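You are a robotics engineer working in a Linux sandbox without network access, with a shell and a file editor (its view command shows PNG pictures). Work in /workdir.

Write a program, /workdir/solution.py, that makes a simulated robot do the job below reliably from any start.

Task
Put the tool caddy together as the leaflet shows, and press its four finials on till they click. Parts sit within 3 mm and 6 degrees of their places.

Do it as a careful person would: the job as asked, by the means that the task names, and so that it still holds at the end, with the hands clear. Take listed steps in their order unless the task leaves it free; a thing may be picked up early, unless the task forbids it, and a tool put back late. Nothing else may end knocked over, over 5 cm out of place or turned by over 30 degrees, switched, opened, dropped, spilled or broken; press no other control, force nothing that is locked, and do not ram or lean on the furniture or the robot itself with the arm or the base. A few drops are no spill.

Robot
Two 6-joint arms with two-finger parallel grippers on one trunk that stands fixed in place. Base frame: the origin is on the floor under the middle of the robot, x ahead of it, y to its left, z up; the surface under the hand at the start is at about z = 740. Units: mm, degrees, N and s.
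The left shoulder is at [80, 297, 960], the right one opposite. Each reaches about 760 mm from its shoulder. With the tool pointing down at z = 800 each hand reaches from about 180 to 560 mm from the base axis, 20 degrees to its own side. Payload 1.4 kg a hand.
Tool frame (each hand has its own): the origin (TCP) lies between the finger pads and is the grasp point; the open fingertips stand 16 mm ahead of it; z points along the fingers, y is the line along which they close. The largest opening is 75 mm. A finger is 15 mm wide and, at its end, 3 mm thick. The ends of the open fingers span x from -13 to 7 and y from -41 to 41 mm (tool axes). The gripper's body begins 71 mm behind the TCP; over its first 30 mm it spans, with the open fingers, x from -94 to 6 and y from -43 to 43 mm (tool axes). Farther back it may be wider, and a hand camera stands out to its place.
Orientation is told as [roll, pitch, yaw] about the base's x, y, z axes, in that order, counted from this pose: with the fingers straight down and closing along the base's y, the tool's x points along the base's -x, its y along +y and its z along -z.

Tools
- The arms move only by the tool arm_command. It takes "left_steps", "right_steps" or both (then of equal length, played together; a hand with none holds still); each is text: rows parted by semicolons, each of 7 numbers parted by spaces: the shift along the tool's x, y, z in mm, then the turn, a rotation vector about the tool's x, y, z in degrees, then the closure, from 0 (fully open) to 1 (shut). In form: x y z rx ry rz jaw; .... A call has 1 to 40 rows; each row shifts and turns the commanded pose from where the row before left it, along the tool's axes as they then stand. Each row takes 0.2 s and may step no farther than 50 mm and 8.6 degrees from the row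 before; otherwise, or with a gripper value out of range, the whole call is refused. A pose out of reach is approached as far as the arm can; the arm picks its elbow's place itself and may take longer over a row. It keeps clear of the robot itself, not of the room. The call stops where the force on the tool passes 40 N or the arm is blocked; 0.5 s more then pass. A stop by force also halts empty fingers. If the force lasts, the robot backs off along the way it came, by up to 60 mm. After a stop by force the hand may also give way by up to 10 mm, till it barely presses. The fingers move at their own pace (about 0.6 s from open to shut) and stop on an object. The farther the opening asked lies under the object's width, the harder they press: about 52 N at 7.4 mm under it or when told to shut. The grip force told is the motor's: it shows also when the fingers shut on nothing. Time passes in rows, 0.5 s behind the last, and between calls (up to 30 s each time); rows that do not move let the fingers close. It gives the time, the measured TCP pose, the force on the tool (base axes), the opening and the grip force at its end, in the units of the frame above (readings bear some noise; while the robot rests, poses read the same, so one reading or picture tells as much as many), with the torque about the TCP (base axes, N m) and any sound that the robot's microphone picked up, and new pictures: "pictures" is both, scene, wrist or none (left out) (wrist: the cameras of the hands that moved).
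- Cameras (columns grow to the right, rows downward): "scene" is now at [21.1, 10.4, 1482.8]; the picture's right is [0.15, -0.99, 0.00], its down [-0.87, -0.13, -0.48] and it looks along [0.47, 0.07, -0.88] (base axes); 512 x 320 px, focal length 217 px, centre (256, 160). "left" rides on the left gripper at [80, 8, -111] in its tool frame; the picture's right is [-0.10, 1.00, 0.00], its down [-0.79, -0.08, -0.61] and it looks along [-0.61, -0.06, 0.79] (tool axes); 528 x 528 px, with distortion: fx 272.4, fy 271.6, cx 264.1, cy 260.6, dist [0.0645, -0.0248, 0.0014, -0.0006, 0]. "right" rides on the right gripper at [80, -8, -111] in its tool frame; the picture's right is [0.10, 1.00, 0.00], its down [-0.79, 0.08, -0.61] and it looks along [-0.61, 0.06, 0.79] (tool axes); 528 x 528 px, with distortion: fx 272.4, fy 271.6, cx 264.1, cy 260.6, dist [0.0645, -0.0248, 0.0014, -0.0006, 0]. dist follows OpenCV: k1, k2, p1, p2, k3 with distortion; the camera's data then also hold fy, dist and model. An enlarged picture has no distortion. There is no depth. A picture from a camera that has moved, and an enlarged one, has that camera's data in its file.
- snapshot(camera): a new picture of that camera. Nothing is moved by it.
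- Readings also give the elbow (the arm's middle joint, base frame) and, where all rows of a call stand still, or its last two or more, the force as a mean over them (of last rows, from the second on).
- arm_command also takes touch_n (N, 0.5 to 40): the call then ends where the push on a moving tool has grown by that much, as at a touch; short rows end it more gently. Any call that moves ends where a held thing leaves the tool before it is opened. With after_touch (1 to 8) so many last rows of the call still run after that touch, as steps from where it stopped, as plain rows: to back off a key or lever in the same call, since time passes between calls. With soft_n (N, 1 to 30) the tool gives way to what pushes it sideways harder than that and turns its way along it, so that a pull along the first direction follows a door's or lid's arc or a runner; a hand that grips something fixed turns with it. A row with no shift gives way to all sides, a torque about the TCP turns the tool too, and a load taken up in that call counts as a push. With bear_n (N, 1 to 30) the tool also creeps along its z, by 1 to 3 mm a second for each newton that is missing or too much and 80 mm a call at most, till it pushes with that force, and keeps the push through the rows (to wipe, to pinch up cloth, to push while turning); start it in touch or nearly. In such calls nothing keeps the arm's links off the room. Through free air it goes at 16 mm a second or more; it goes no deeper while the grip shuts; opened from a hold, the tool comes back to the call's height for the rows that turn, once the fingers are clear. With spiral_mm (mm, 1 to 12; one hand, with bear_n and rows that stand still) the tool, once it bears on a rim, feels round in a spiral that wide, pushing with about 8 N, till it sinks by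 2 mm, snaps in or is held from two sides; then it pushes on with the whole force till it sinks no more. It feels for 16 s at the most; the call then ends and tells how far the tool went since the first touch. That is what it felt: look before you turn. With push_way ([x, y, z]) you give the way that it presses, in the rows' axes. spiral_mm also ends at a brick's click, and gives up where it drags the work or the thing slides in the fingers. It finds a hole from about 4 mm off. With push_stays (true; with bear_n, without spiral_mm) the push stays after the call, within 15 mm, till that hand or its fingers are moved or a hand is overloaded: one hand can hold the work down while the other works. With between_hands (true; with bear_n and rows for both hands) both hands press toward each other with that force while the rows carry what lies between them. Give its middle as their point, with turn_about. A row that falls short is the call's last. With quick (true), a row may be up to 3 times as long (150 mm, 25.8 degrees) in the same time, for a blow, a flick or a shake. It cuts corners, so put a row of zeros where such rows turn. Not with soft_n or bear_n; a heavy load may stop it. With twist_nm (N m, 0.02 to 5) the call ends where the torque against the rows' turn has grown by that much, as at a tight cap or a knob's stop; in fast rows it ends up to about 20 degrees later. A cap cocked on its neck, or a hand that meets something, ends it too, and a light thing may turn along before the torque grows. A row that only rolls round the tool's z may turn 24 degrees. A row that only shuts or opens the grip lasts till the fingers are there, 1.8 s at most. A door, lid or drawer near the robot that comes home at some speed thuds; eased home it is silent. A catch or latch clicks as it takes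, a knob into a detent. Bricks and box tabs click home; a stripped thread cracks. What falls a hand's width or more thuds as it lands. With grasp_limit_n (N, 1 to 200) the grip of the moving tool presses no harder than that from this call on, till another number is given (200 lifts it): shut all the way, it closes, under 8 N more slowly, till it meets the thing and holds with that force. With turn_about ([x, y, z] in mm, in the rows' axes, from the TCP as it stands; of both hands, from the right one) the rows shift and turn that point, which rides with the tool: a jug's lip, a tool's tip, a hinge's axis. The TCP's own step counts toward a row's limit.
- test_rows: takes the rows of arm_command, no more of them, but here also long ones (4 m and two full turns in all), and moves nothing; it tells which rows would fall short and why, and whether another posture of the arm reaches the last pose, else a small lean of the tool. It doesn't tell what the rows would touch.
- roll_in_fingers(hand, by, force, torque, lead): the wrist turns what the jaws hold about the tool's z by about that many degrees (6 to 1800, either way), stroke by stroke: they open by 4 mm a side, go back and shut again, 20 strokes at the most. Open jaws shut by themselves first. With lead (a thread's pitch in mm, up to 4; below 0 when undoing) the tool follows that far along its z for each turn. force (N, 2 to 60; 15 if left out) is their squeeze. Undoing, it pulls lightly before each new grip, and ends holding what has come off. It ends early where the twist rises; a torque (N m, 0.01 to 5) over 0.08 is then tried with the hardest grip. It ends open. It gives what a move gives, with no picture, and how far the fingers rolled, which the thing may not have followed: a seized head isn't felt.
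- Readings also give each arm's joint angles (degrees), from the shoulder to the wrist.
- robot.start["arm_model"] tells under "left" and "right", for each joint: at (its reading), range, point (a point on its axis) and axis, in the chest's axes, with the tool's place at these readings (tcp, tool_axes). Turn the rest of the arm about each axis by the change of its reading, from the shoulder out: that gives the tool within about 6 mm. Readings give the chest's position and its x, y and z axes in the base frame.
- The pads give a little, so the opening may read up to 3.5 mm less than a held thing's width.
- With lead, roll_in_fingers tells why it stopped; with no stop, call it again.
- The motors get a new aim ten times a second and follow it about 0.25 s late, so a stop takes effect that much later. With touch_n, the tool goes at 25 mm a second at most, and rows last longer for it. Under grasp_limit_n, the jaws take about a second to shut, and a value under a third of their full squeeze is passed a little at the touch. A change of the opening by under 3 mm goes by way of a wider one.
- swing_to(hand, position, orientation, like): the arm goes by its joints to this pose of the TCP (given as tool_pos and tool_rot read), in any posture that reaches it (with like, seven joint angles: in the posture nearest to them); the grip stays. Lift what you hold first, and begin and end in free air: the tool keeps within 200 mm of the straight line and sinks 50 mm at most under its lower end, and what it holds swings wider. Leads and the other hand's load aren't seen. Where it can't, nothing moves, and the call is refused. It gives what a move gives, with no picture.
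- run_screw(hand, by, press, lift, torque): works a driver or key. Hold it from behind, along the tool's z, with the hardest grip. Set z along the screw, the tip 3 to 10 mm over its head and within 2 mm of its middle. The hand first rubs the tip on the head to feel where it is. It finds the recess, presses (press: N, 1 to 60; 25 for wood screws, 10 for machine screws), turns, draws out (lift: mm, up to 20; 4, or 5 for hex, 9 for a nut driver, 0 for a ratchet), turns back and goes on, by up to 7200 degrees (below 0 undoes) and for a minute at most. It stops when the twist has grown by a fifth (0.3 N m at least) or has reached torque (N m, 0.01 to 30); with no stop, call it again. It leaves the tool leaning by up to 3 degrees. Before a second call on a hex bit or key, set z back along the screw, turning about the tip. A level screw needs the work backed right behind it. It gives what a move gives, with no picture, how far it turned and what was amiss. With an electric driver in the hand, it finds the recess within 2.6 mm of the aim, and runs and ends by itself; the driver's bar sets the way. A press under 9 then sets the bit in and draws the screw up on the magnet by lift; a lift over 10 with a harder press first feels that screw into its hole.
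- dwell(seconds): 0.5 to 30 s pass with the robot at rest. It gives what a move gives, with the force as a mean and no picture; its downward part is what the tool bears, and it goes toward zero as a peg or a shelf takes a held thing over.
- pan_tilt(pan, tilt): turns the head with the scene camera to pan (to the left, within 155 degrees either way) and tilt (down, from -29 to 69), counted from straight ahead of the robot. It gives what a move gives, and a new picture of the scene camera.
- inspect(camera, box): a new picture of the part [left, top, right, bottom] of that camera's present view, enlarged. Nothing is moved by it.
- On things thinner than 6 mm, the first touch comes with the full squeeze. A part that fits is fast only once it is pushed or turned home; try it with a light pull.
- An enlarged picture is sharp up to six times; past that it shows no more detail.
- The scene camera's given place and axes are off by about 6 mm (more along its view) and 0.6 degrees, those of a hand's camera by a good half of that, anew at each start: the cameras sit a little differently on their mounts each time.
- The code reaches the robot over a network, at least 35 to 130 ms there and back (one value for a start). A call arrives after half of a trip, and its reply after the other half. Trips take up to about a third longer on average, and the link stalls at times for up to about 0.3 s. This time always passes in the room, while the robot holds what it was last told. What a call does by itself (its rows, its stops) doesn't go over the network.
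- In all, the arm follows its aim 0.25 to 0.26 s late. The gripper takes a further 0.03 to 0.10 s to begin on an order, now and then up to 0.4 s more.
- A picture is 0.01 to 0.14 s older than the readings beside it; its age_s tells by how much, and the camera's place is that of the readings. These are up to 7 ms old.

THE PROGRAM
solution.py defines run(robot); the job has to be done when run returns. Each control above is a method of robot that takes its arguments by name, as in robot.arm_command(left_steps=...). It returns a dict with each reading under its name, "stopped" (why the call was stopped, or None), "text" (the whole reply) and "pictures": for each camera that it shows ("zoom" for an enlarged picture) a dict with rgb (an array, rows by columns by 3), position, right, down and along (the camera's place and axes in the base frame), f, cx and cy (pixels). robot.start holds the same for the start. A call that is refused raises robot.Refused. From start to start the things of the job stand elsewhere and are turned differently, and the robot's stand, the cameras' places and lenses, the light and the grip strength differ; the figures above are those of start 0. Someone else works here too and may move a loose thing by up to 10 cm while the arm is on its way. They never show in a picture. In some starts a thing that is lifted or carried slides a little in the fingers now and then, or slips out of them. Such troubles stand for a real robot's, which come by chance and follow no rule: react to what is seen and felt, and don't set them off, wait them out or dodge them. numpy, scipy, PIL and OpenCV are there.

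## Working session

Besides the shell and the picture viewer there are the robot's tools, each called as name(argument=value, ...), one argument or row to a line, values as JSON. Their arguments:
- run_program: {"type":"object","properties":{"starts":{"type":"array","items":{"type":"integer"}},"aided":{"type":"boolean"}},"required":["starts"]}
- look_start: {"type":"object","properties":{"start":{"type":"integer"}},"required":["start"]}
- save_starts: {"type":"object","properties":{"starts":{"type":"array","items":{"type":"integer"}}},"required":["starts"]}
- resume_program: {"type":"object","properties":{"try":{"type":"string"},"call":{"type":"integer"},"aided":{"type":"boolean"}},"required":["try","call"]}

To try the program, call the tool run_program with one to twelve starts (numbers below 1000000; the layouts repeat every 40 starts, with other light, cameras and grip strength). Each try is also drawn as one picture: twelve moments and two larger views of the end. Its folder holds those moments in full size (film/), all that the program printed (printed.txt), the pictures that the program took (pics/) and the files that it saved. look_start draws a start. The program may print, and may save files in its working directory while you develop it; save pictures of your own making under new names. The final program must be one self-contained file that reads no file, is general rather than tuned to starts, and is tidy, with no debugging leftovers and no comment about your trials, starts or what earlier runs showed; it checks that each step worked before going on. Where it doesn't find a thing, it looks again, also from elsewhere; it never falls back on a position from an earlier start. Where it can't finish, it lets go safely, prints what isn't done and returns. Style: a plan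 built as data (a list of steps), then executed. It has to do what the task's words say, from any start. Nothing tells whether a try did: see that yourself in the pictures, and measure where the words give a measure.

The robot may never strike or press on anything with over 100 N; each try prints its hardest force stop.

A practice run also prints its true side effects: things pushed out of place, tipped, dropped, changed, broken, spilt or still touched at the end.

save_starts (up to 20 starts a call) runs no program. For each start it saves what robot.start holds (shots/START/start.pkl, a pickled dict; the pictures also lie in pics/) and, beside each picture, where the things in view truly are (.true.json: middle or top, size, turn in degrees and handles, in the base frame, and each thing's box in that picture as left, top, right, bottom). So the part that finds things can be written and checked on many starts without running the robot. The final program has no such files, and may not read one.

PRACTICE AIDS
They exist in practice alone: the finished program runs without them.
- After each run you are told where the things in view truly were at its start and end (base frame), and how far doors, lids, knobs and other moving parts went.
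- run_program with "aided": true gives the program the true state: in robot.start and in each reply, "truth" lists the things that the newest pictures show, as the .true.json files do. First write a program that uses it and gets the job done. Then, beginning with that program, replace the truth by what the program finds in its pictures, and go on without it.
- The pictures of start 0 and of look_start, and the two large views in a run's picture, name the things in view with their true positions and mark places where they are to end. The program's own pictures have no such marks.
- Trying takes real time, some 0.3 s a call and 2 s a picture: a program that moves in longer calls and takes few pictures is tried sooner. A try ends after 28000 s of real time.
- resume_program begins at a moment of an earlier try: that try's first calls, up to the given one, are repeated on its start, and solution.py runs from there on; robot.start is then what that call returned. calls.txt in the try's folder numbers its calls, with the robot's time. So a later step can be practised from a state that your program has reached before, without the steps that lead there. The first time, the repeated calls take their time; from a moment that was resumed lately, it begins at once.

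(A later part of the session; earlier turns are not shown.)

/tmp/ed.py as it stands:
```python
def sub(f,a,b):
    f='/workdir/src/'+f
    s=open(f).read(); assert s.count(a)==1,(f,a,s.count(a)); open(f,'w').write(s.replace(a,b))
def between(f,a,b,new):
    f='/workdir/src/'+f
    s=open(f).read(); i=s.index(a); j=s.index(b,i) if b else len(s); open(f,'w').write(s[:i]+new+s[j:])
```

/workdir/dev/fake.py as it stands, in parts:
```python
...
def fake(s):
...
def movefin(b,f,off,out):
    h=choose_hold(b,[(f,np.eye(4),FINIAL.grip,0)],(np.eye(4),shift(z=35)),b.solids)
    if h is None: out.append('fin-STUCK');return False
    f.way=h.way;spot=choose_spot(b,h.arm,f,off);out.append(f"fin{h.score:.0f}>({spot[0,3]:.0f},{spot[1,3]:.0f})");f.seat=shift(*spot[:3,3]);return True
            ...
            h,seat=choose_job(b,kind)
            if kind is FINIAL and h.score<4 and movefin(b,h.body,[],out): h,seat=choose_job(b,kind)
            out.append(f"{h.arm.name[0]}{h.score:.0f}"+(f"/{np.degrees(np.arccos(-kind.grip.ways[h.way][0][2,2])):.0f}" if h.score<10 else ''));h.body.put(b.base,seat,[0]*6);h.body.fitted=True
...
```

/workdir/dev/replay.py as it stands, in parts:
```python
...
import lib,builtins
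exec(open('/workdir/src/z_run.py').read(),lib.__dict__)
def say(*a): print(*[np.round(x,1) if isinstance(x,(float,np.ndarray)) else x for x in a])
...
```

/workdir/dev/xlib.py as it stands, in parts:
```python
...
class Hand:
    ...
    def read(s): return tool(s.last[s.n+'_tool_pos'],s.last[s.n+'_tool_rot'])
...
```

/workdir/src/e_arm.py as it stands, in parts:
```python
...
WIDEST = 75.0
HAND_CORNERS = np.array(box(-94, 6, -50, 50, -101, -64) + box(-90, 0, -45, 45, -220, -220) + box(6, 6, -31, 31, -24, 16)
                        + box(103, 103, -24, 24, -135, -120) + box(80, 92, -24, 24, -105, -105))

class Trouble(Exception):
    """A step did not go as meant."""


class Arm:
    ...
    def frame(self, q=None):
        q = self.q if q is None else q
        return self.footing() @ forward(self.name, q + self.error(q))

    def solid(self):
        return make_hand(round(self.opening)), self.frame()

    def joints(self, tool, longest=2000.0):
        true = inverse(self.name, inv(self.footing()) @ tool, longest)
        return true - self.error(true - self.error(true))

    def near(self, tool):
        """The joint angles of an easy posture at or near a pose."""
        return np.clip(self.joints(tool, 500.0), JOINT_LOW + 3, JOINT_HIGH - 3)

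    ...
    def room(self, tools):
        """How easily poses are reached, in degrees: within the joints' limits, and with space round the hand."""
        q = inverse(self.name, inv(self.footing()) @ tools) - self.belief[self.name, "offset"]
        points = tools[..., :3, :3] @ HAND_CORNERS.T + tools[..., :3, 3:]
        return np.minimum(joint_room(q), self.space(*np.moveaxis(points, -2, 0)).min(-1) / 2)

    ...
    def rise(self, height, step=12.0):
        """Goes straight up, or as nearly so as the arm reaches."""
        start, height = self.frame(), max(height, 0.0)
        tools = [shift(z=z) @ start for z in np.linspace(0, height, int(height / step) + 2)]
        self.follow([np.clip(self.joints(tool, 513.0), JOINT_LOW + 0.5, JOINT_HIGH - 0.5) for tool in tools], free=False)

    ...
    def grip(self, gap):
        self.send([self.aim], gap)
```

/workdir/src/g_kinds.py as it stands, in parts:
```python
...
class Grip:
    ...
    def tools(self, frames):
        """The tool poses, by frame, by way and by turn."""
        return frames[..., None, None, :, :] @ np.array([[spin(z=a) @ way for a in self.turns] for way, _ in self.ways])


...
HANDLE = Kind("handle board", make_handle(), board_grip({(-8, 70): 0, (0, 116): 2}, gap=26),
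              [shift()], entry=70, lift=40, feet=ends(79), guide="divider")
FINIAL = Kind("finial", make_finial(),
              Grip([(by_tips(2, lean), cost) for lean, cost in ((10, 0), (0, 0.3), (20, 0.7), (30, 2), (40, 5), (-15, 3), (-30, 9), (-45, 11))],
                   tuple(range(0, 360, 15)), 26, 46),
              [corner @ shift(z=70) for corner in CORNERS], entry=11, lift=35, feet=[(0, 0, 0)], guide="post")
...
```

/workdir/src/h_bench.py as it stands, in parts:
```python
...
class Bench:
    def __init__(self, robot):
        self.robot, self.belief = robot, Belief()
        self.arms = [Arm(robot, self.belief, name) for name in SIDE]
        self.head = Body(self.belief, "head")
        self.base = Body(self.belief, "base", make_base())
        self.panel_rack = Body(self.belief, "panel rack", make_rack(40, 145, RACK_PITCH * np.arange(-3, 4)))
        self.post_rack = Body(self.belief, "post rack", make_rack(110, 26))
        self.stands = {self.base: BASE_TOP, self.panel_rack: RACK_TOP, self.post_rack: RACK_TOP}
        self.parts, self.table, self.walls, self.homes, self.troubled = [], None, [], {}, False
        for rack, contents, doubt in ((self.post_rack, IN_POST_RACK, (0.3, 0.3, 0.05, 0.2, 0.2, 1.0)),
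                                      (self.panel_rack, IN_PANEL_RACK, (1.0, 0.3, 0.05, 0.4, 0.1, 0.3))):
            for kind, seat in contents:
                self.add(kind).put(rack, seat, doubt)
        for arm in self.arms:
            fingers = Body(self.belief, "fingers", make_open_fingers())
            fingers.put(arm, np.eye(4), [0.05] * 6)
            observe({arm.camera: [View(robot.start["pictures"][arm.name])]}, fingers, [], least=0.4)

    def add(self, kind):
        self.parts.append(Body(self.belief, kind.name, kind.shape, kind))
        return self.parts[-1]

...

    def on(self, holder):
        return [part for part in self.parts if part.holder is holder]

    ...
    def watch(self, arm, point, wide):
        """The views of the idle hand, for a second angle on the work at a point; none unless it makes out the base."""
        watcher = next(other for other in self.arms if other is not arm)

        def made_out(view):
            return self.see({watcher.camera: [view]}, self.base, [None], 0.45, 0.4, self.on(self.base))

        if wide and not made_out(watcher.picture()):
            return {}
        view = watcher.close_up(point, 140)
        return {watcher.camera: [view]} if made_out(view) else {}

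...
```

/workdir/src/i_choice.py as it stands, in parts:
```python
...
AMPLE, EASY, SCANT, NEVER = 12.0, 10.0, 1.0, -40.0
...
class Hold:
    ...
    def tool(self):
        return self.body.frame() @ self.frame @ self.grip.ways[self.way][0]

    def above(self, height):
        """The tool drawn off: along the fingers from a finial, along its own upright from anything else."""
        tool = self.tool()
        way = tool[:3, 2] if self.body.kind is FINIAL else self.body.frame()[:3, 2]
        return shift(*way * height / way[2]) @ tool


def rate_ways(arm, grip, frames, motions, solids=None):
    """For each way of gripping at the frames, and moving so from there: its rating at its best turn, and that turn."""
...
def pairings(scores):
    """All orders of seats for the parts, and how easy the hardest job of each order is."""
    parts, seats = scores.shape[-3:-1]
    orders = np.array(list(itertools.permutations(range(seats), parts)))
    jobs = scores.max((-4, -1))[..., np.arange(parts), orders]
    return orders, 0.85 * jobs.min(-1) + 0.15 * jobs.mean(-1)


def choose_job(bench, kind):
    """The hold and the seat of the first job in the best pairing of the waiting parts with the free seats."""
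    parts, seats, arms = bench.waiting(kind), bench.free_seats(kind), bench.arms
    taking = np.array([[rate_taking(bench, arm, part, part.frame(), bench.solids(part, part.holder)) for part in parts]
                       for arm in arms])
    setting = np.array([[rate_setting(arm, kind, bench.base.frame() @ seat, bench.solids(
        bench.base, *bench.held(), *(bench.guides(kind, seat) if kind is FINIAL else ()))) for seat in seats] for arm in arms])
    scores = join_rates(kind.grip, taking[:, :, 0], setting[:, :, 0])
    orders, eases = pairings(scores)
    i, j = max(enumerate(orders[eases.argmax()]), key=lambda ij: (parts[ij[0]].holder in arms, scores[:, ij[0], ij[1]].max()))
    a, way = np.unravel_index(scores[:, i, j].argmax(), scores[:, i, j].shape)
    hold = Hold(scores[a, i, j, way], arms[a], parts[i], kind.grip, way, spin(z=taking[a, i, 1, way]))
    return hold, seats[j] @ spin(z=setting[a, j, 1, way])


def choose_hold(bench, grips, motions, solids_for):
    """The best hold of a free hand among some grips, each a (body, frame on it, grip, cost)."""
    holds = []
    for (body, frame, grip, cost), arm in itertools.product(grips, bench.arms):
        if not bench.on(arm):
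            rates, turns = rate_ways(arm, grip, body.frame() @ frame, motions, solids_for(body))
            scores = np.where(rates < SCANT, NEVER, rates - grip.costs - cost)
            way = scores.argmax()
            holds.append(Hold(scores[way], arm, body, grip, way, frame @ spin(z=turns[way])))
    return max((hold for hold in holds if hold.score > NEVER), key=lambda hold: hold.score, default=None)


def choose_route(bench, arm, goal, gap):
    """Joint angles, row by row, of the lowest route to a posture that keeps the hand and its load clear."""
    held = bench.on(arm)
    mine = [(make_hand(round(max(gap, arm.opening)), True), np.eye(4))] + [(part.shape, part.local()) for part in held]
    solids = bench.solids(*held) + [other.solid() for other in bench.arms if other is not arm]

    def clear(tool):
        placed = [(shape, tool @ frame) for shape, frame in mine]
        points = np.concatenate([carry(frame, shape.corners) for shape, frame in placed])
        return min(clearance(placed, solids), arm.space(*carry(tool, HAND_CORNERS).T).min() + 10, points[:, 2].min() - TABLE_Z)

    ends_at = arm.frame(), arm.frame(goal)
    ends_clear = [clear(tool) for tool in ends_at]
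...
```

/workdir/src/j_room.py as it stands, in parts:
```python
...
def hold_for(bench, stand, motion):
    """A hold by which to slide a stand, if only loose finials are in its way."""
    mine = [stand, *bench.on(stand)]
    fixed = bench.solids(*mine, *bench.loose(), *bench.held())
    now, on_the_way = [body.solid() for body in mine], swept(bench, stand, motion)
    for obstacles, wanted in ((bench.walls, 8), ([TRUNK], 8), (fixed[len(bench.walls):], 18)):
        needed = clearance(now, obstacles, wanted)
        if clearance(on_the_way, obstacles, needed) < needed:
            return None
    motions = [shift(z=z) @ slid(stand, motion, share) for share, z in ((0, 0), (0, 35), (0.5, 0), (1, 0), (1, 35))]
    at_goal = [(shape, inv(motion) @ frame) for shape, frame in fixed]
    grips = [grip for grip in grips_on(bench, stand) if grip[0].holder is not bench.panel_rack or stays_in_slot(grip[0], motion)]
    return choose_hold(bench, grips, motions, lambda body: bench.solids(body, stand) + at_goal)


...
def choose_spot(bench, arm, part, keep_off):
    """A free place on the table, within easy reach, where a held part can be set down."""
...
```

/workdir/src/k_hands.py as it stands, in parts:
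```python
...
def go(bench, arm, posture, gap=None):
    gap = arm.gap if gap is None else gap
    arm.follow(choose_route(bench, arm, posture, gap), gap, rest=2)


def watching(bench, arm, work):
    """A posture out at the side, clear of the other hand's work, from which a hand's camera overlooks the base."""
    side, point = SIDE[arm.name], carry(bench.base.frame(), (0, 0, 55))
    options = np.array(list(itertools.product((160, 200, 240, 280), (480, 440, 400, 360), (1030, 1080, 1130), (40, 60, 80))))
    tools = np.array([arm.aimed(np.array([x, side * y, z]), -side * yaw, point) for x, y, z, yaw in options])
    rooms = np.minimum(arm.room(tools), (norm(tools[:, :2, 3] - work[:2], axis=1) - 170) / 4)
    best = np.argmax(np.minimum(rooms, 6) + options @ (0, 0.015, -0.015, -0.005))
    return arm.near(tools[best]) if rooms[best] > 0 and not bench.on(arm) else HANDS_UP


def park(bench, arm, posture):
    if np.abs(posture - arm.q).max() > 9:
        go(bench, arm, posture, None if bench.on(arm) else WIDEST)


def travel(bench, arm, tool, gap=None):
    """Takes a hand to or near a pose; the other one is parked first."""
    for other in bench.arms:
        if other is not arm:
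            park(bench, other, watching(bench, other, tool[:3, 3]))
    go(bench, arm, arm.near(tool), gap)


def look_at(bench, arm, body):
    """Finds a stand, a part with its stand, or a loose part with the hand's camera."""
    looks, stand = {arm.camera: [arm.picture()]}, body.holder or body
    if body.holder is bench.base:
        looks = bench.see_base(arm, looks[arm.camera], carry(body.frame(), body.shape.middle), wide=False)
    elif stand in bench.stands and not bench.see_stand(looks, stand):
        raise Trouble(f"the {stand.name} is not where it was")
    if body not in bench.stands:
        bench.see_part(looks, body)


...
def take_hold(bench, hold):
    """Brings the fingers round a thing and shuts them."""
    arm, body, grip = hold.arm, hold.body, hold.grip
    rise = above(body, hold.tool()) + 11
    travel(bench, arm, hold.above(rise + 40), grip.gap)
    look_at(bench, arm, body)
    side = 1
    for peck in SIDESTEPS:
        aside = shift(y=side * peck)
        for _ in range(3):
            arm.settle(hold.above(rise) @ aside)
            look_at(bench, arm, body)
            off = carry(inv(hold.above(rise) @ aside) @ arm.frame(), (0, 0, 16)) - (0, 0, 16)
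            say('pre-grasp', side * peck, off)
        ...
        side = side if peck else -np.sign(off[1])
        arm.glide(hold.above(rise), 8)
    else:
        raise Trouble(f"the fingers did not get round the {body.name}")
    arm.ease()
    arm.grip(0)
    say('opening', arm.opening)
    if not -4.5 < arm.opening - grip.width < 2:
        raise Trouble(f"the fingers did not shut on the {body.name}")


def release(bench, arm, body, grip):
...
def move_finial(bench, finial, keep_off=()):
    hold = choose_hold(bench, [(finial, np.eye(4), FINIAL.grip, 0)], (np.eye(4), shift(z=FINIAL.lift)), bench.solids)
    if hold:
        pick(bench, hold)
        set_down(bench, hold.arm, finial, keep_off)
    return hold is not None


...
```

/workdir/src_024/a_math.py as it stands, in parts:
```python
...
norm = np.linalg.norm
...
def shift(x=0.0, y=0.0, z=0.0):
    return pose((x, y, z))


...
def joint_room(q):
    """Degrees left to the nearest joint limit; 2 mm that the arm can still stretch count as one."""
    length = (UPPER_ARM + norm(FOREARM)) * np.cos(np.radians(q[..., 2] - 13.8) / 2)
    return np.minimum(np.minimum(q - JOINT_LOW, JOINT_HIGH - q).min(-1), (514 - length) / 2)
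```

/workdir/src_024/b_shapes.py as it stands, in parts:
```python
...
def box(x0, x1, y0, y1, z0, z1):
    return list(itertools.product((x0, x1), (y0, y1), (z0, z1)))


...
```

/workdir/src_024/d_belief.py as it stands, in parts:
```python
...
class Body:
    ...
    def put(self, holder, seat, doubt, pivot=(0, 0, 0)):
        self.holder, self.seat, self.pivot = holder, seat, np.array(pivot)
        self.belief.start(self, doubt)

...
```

View /workdir/pics/m.png

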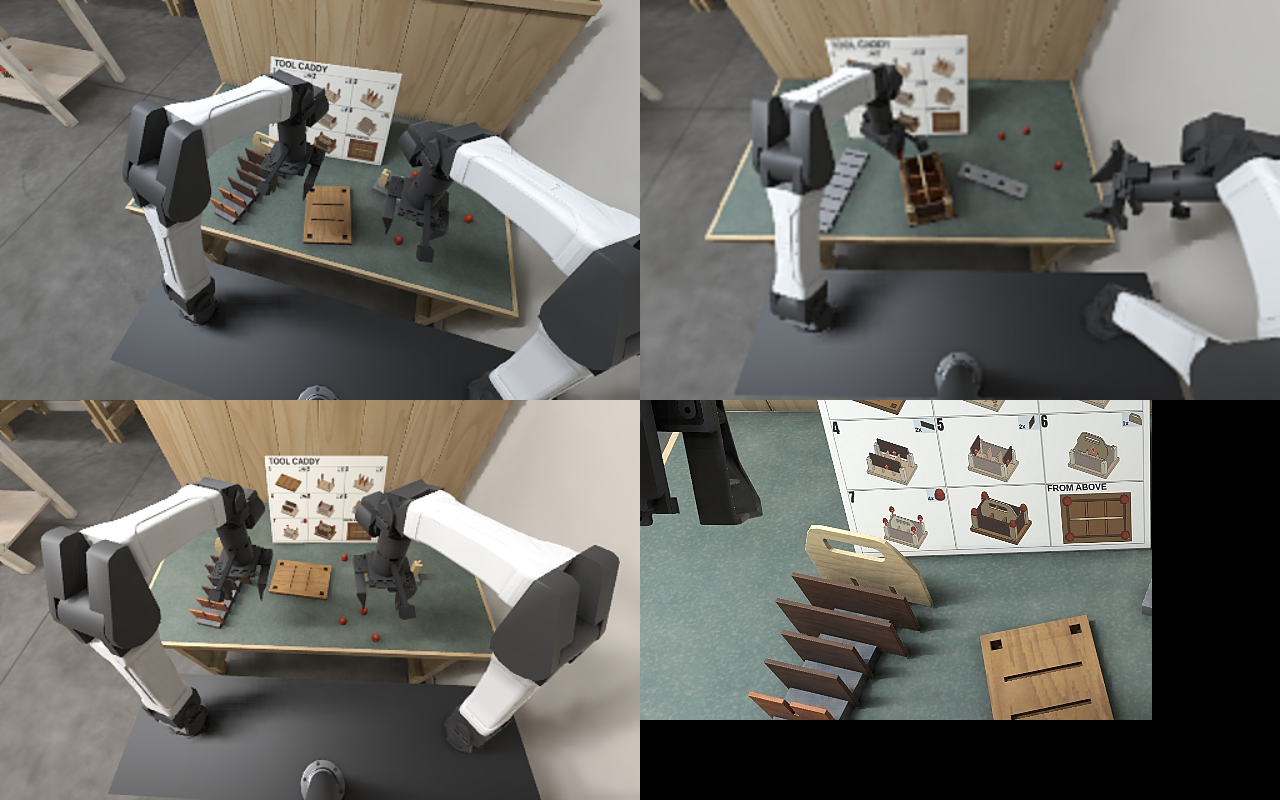

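```bash
cd /workdir && for f in runs/025*/log.txt; do awk -v F=${f:9:7} '/JOB/{job=$0} /feet [0-9]/{feet=$0} / lower /{prev=last; last=$0} /MISS/{ if(job!~/post|finial/){ print F, substr(job,1,110); print "   ", substr(feet,1,70); print "   ",substr(prev,1,80); print "   ",substr(last,1,80)} }' $f; done | sed -E 's/ +/ /g' | head -70
```

```text
start40 [193] JOB divider 12.48 left [281.84 377.21 746. ] [14. 0. 44.] lean 12.0 [-28. 0. -7.]
 [212] feet 2 [-0.67 -1.12 13.39 -0.67 -1.25 13.72] held [-0.13 0.32 
 [184] lower -7.0 [-1.38 0.21 -0.23 -1.38 0.03 -0.25] 5.7
 [213] lower -7.0 [ 0.04 -0.15 6.45 0.04 -0.31 6.28] 10.3
start40 [193] JOB divider 12.48 left [281.84 377.21 746. ] [14. 0. 44.] lean 12.0 [-28. 0. -7.]
 [224] feet 2 [ 1.11 0.36 14.47 1.1 0.07 15.35] held [-0.12 0.25 
 [213] lower -7.0 [ 0.04 -0.15 6.45 0.04 -0.31 6.28] 10.3
 [225] lower -7.0 [-1.05 1.1 6.14 -1.05 0.89 6.16] 9.7
start40 [325] JOB short panel 12.37 left [404.87 354.74 746. ] [ 0. 0. 52.] lean 12.0 [-83. 0. 0.]
 [349] feet 2 [ 0.88 -1.47 69.71 0.88 -1.34 70.28] held [ 0.36 0.38 -
 [345] lower 71.0 [-0.04 -0.81 70.92 -0.04 -0.87 70.81] 2.5
 [346] lower 59.0 [ 0.26 -1.44 69.47 0.26 -1.52 69.52] 11.9
start40 [325] JOB short panel 12.37 left [404.87 354.74 746. ] [ 0. 0. 52.] lean 12.0 [-83. 0. 0.]
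 [363] feet 2 [-0.06 -1.44 69.66 -0.06 -1.29 70.09] held [ 0.34 0.39 -
 [359] lower 71.0 [-0.94 -1.1 71.27 -0.94 -1.28 71.22] 2.7
 [360] lower 59.0 [ 1.18 -0.56 69.46 1.18 -0.1 69.74] 10.5
start52 [308] JOB long panel 3.42 left [458.05 339.83 746. ] [-10. 0. 64.] lean 12.0 [ 0. 53. 0.]
 [334] feet 2 [ 7.92 -1.13 59.85 7.48 -3.74 71.16] held [ 0.7 -0.02 
 [330] lower 71.0 [-0.45 -0.7 71.86 -0.45 -0.91 71.55] 2.3
 [331] lower 59.0 [ 3.74 -2.32 64.58 3.72 -2.69 67.27] 7.0
start53 [412] JOB short panel 11.7 left [408.37 303.96 746. ] [-10. 0. 52.] lean 12.0 [83. 0. 0.]
 [441] feet 2 [ 1.49 -3.57 69.63 1.48 -4.47 70.41] held [ 0.85 -0.1 -
 [437] lower 71.0 [-0.18 -2.05 70.71 -0.19 -1.7 70.91] 2.7
 [438] lower 59.0 [ 1.9 -2.52 68.69 1.9 -2.59 69.22] 9.7
start54 [403] JOB short panel 12.2 left [421.88 338.03 746. ] [ 0. 0. 52.] lean 12.0 [83. 0. 0.]
 [436] feet 2 [ 1.23 1.79 70.08 1.23 1.86 70.22] held [ 0.31 -0.16 
 [432] lower 71.0 [ 1.16 0.15 73.33 1.16 0.24 73.54] 0.8
 [433] lower 59.0 [ 1.98 1.81 70. 1.98 1.82 70.36] 9.7
start56 [283] JOB long panel 11.2 left [496.81 310.38 746. ] [-10. 0. 52.] lean 12.0 [ 0. -53. 0.]
 [322] feet 2 [ 1.01 -2.19 70.19 1.01 -2.28 70.15] held [ 0.61 -0.27 -
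 [318] lower 71.0 [-0.55 -0.63 70.17 -0.55 -0.13 70.23] 3.5
 [319] lower 59.0 [ 0.92 -1.55 69.84 0.92 -1.62 69.66] 11.2
start56 [283] JOB long panel 11.2 left [496.81 310.38 746. ] [-10. 0. 52.] lean 12.0 [ 0. -53. 0.]
 [336] feet 2 [-0.08 -1.46 70.45 -0.11 -1.53 67.53] held [ 0.52 -0.17 -
 [332] lower 71.0 [ 0.14 -1.33 70.95 0.14 -1.31 70.81] 0.9
 [333] lower 59.0 [-1.42 0.78 69.12 -1.43 1.04 68.2 ] 8.8
start57 [263] JOB long panel 11.61 left [447.6 365.61 746. ] [-10. 0. 52.] lean 0.0 [ 0. 53. 0.]
 [289] feet 2 [ 1.19 -0.59 65.82 1.14 -1.41 69.76] held [ 0.83 0.01 
 [285] lower 71.0 [ 0.46 -0.88 71.35 0.45 -0.63 71.13] 1.9
 [286] lower 59.0 [ 0.02 -1.48 67.3 0.02 -1.48 68.43] 7.9
start57 [362] JOB short panel 12.3 left [404.64 363.88 746. ] [ 0. 0. 52.] lean 12.0 [-83. 0. 0.]
 [388] feet 2 [-0.03 -1.71 69.38 -0.03 -0.93 69.48] held [ 0.47 -0.21 
 [384] lower 71.0 [-0.46 -1.22 71.84 -0.46 -1.76 72.02] 2.3
 [385] lower 59.0 [-2.14 -0.01 69.42 -2.14 0.94 69.46] 8.4
start57 [362] JOB short panel 12.3 left [404.64 363.88 746. ] [ 0. 0. 52.] lean 12.0 [-83. 0. 0.]
 [404] feet 2 [ 1.1 0.97 69.7 1.1 1.56 69.97] held [ 0.23 -0.2 
 [400] lower 71.0 [-0.03 0.75 72.08 -0.03 1.01 71.69] 2.5
 [401] lower 59.0 [ 1.24 1.17 69.45 1.24 1.66 69.55] 12.1
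start98 [203] JOB divider 12.43 left [294.75 327.13 746. ] [14. 0. 44.] lean 12.0 [28. 0. -7.]
 [233] feet 2 [ 0.4 -0.27 15.03 0.4 0.05 15.24] held [ 1.02 -0.11 
 [194] lower -7.0 [0.27 0.79 0.03] 6.5
 [234] lower -7.0 [ 0.42 -1.04 5.13 0.42 -1.16 5.11] 11.4
start98 [370] JOB short panel 12.1 left [419.82 308.7 746. ] [ 0. 0. 52.] lean 12.0 [83. 0. 0.]
 [401] feet 2 [ 1.11 -1.77 69.74 1.08 -0.37 67.66] held [ 0.62 0.1 
 [397] lower 71.0 [-1.1 -0.92 70.89 -1.1 -0.65 70.53] 4.0
 [398] lower 59.0 [ 1.82 -0.51 68.15 1.82 0.55 68.09] 11.3
```

```bash
cd /workdir && cat > /tmp/e4.py <<'E'
exec(open('/tmp/ed.py').read())
between('e_arm.py','HAND_CORNERS = ','''class Trouble''','''HAND_POINTS = np.array(box(-94, 6, -50, 50, -101, -64) + box(-90, 0, -45, 45, -220, -220) + box(103, 103, -24, 24, -135, -120)
                       + [(x, side * y, z) for side in (1, -1) for x, y, z in (
                           (6, 31, 16), (6, 31, -24), (-33, 31, -13), (-50, 41, -28), (-66, 51, -44),
                           (80, 24, -105), (92, 24, -105), (50, 0, -70), (25, 0, -35))])


''')
import re
for f in ('e_arm.py','i_choice.py'):
    s=open('/workdir/src/'+f).read().replace('HAND_CORNERS','HAND_POINTS');open('/workdir/src/'+f,'w').write(s)
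sub('g_kinds.py','(-30, 9), (-45, 11))','(-30, 6), (-41, 7))')
sub('g_kinds.py','entry=70, lift=40','entry=70, lift=80')
sub('a_math.py','(514 - length)','(512 - length)')
sub('e_arm.py','self.joints(tool, 513.0)','self.joints(tool, 510.0)')
sub('i_choice.py','''            rates, turns = rate_ways(arm, grip, body.frame() @ frame, motions, solids_for(body))
            scores = np.where(rates < SCANT, NEVER, rates - grip.costs - cost)
''','''            drawn_off = shift(z=body.kind.lift if body.kind else 35)
            rates, turns = rate_ways(arm, grip, body.frame() @ frame, [np.eye(4), drawn_off, *motions], solids_for(body))
            scores = np.where(rates < SCANT, NEVER, rates - grip.costs - cost - shunned(bench, arm, body, grip))
''')
sub('i_choice.py','''def choose_job(''','''def shunned(bench, arm, body, grip):
    """The extra cost of the ways of gripping that have failed before."""
    return np.array([4.0 * ((arm, body, way) in bench.snags) for way in range(len(grip.ways))])


def choose_job(''')
sub('i_choice.py','''    orders, eases = pairings(scores)
    i, j''','''    scores -= np.array([[[shunned(bench, arm, part, kind.grip)] for part in parts] for arm in arms])
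    orders, eases = pairings(scores)
    i, j''')
sub('j_room.py','((0, 0), (0, 35), (0.5, 0), (1, 0), (1, 35))','((0.5, 0), (1, 0), (1, 35))')
sub('k_hands.py','''FINIAL.grip, 0)], (np.eye(4), shift(z=FINIAL.lift)), bench.solids)''','''FINIAL.grip, 0)], (), bench.solids)''')
sub('k_hands.py','''    rise = above(body, hold.tool()) + 11
''','''    rise = above(body, hold.tool()) + 11
    bench.snags.add((arm, body, hold.way))
''')
sub('k_hands.py','''did not shut on the {body.name}")
''','''did not shut on the {body.name}")
    bench.snags.remove((arm, body, hold.way))
''')
sub('h_bench.py','''self.parts, self.table, self.walls, self.homes, self.troubled = [], None, [], {}, False''','''self.parts, self.table, self.walls, self.homes = [], None, [], {}
        self.troubled, self.snags = False, set()''')
sub('k_hands.py','''def watching(bench, arm, work):''','''def watching(bench, arm, *works):''')
sub('k_hands.py','''    rooms = np.minimum(arm.room(tools), (norm(tools[:, :2, 3] - work[:2], axis=1) - 170) / 4)
''','''    rooms = np.min([arm.room(tools)] + [(norm(tools[:, :2, 3] - work[:2, 3], axis=1) - 170) / 4 for work in works], axis=0)
''')
between('k_hands.py','''    """Takes a hand to or near a pose''','''def look_at''','''    """Takes a hand to or near a pose; the other one keeps out of its way, and watches where it can."""
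    other = bench.other(arm)
    park(bench, other, watching(bench, other, arm.frame(), tool))
    go(bench, arm, arm.near(tool), gap)
    park(bench, other, watching(bench, other, tool))


''')
sub('h_bench.py','''        watcher = next(other for other in self.arms if other is not arm)
''','''        watcher = self.other(arm)
''')
sub('h_bench.py','''    def on(self, holder):''','''    def other(self, arm):
        return self.arms[arm is self.arms[0]]

    def on(self, holder):''')
sub('i_choice.py','''[other.solid() for other in bench.arms if other is not arm]''','''[bench.other(arm).solid()]''')
E
python /tmp/e4.py; cd dev; sed -i 's/,(np.eye(4),shift(z=35)),b.solids)/,(),b.solids)/; s/if kind is FINIAL and h.score<4 and/if kind is FINIAL and (h.score<4 or kind.grip.costs[h.way]>4) and/' fake.py; python - <<'E'
from fake import *
b=fake(18)
for xy in ((170,50),(160,50),(175,-100),(185,150),(203,-126),(200,250),(180,-280)):
    f=b.add(FINIAL);f.put(None,shift(*xy,740),[0]*6)
    h=choose_hold(b,[(f,np.eye(4),FINIAL.grip,0)],(),b.solids)
    print(xy,h and (h.score,h.arm.name,FINIAL.grip.costs[h.way],h.tool()[:3,2],h.arm.joints(h.tool())));
    if h: f.way=h.way;print('   ',choose_spot(b,h.arm,f,[])[:3,3])
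    b.parts.remove(f)
E
(timeout 550 python fake.py 0 1 2 3 4 5 6 7 8 9 > /tmp/f1.txt &  timeout 550 python fake.py 10 11 12 13 14 15 16 17 18 19 > /tmp/f2.txt; wait); cat /tmp/f1.txt /tmp/f2.txt
```

```text
(170, 50) None
(160, 50) None
(175, -100) (np.float64(-3.7463404125409308), 'right', np.float64(6.0), array([-0.48,  0.13, -0.87]), array([ 35.37,  38.9 , 123.8 ,  37.92,  66.86,  46.11]))
    [280. -75. 740.]
(185, 150) (np.float64(0.5874122196472484), 'left', np.float64(6.0), array([-0.43,  0.25, -0.87]), array([ 42.56,  44.47, 113.13,  52.13,  83.28,  10.66]))
    [505. 150. 740.]
(203, -126) (np.float64(4.642748680070975), 'right', np.float64(6.0), array([-0.48, -0.13, -0.87]), array([ 38.16,  46.69, 107.92,  53.68,  78.2 ,  20.1 ]))
    [280. -75. 740.]
(200, 250) (np.float64(1.8474689548788579), 'left', np.float64(3.0), array([-0.22,  0.13, -0.97]), array([ 23.73,  25.14, 139.44,  30.75,  91.32,  -6.14]))
    [255. -50. 740.]
(180, -280) (np.float64(-4.4969655625885885), 'right', np.float64(6.0), array([-0.43,  0.25, -0.87]), array([-10.85,  34.83, 136.1 ,  38.32,  80.66,  16.81]))
    [280. -75. 740.]
0 | r13 r12 r11 l7/30 | l13 l13 | l12 l3/12 | l12 l11 | l12 | l12 l12 l12 l7/30 26s
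1 | fin13>(255,0) [bas -60,-30,0 l:bas12] r13 r12 r11 r10 | l12 l12 | [pan -75,7,0 l:pan11] l12 l3/12 | l12 l12 | l11 | l12 l12 r11 r10 [pan 75,-7,0 l:pan12] 33s
2 | fin13>(380,-50) [pos -90,30,0 r:pos8] r13 l11 r11 l11 | l13 l13 | l12 l3/12 | l12 l11 | [pan -34,-12,0 l:pan12] l10 | l12 r12 fin7>(380,-50) l12 [pos 90,-30,0 r:pos12] [pan 34,12,0 l:pan12] 31s
3 | [bas -90,0,60 l:bas9] r12 r12 r11 r7/42 | l12 l12 | [pan -196,-0,0 l:pan11] l10/24 l3/12 | l12 l10/24 | l10 | r12 r11 r11 l8/30 [pan 196,0,0 l:pan11] 32s
4 | [bas -150,60,-30 l:bas9] r12 r12 r12 r11 | l13 l13 | [pan -75,-8,0 l:pan11] l12 l3/12 | l12 l12 | l12 | l12 r12 r11 r10 [pan 75,8,0 l:pan12] 33s
5 | r12 l11 l11 r11 | l13 l12 | l12 l3/12 | l12 l12 | l12 | l12 l12 l12 r12 24s
6 | [bas -120,-150,0 l:bas12] r12 r12 r12 r11 | l12 l12 | l12 l3/12 | l12 l12 | l12 | r12 r12 r11 l6/0 28s
7 | r13 r13 r12 r11 | l13 l13 | [pan -71,31,0 l:pan11] l12 l3/12 | l12 l11 | l11 | l12 r12 r12 r11 [pan 71,-31,0 l:pan12] 29s
8 | fin13>(405,-200) fin13>(380,-275) [bas -150,-120,0 l:bas10] r12 r12 r11 r11 | l13 l12 | [pan -59,11,0 l:pan11] l10/24 l3/12 | l12 l11 | l11 | r12 r12 r12 fin7>(405,150) l12 [pan 59,-11,0 l:pan12] 32s
9 | r13 r12 r11 [bas 0,-30,0 l:bas12] r11 | l12 l12 | l12 l3/12 | l12 l12 | [pan -60,-1,0 l:pan12] l10 | r12 l12 l7/0 fin1>(305,150) l12 [pan 60,1,-0 l:pan12] 34s
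10 | [bas -150,30,0 l:bas12] r13 r11 r11 r11 | l12 l12 | l12 l3/12 | l12 l12 | l12 | r11 r11 r10 l10/0 29s
11 | r13 r12 r11 r9/30 | l13 l13 | l11 l3/0 | l12 l12 | [pan -41,18,0 l:pan12] l11 | r12 l11 r11 r9/30 [pan 41,-18,0 l:pan12] 26s
12 | [bas -90,0,30 r:bas12] r12 r12 r11 r11 | l12 l12 | l10/24 l3/12 | l12 l11 | l12 | r12 r12 l12 r12 26s
13 | fin13>(355,-150) [bas -90,0,0 l:bas12] r13 r13 r12 r11 | l13 l13 | l10/24 l3/12 | l12 l12 | [pan -44,8,0 l:pan12] l12 | r12 r12 l12 r11 [pan 44,-8,-0 l:pan12] 31s
14 | [bas -90,-30,0 l:bas12] r13 r12 r12 r11 | l13 l13 | [pan -99,36,0 l:pan11] l12 l3/12 | l12 l11 | l11 | l12 r12 r12 r12 [pan 99,-36,0 l:pan12] 34s
15 | [bas -90,-120,60 l:bas12] r13 r13 r12 r11 | l12 l12 | [bas 0,30,0 l:div8] [pan -75,-8,0 l:pan11] l9/24 l3/12 | l12 l12 | l11 | r12 r11 r10 r10 [pan 75,8,0 l:pan12] 43s
16 | fin13>(355,-150) [bas -90,-30,0 l:bas12] r13 r12 r12 r11 | l13 l13 | l12 l3/12 | l12 l12 | [pan -13,7,0 l:pan12] l11 | r12 r12 r12 fin7>(505,75) l12 [pan 13,-7,0 l:pan12] 35s
17 | [bas 60,-60,0 l:bas12] r12 r11 r11 r11 | l13 l12 | l12 l3/12 | l12 l12 | l9/0 | l12 l12 r12 r12 27s
18 | r13 r12 r11 r10 | l12 l12 | l12 l3/12 | l12 l8/12 | l8/24 | l12 r11 fin5>(255,-50) r11 24s
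19 | [bas 30,-30,0 r:bas10] r12 r12 r11 r11 | [pan 58,13,0 l:sho8] l12 l10/0 | l12 l3/12 | l12 l12 | l12 | l12 r12 r12 r11 [pan -58,-13,0 l:pan12] 26s
```

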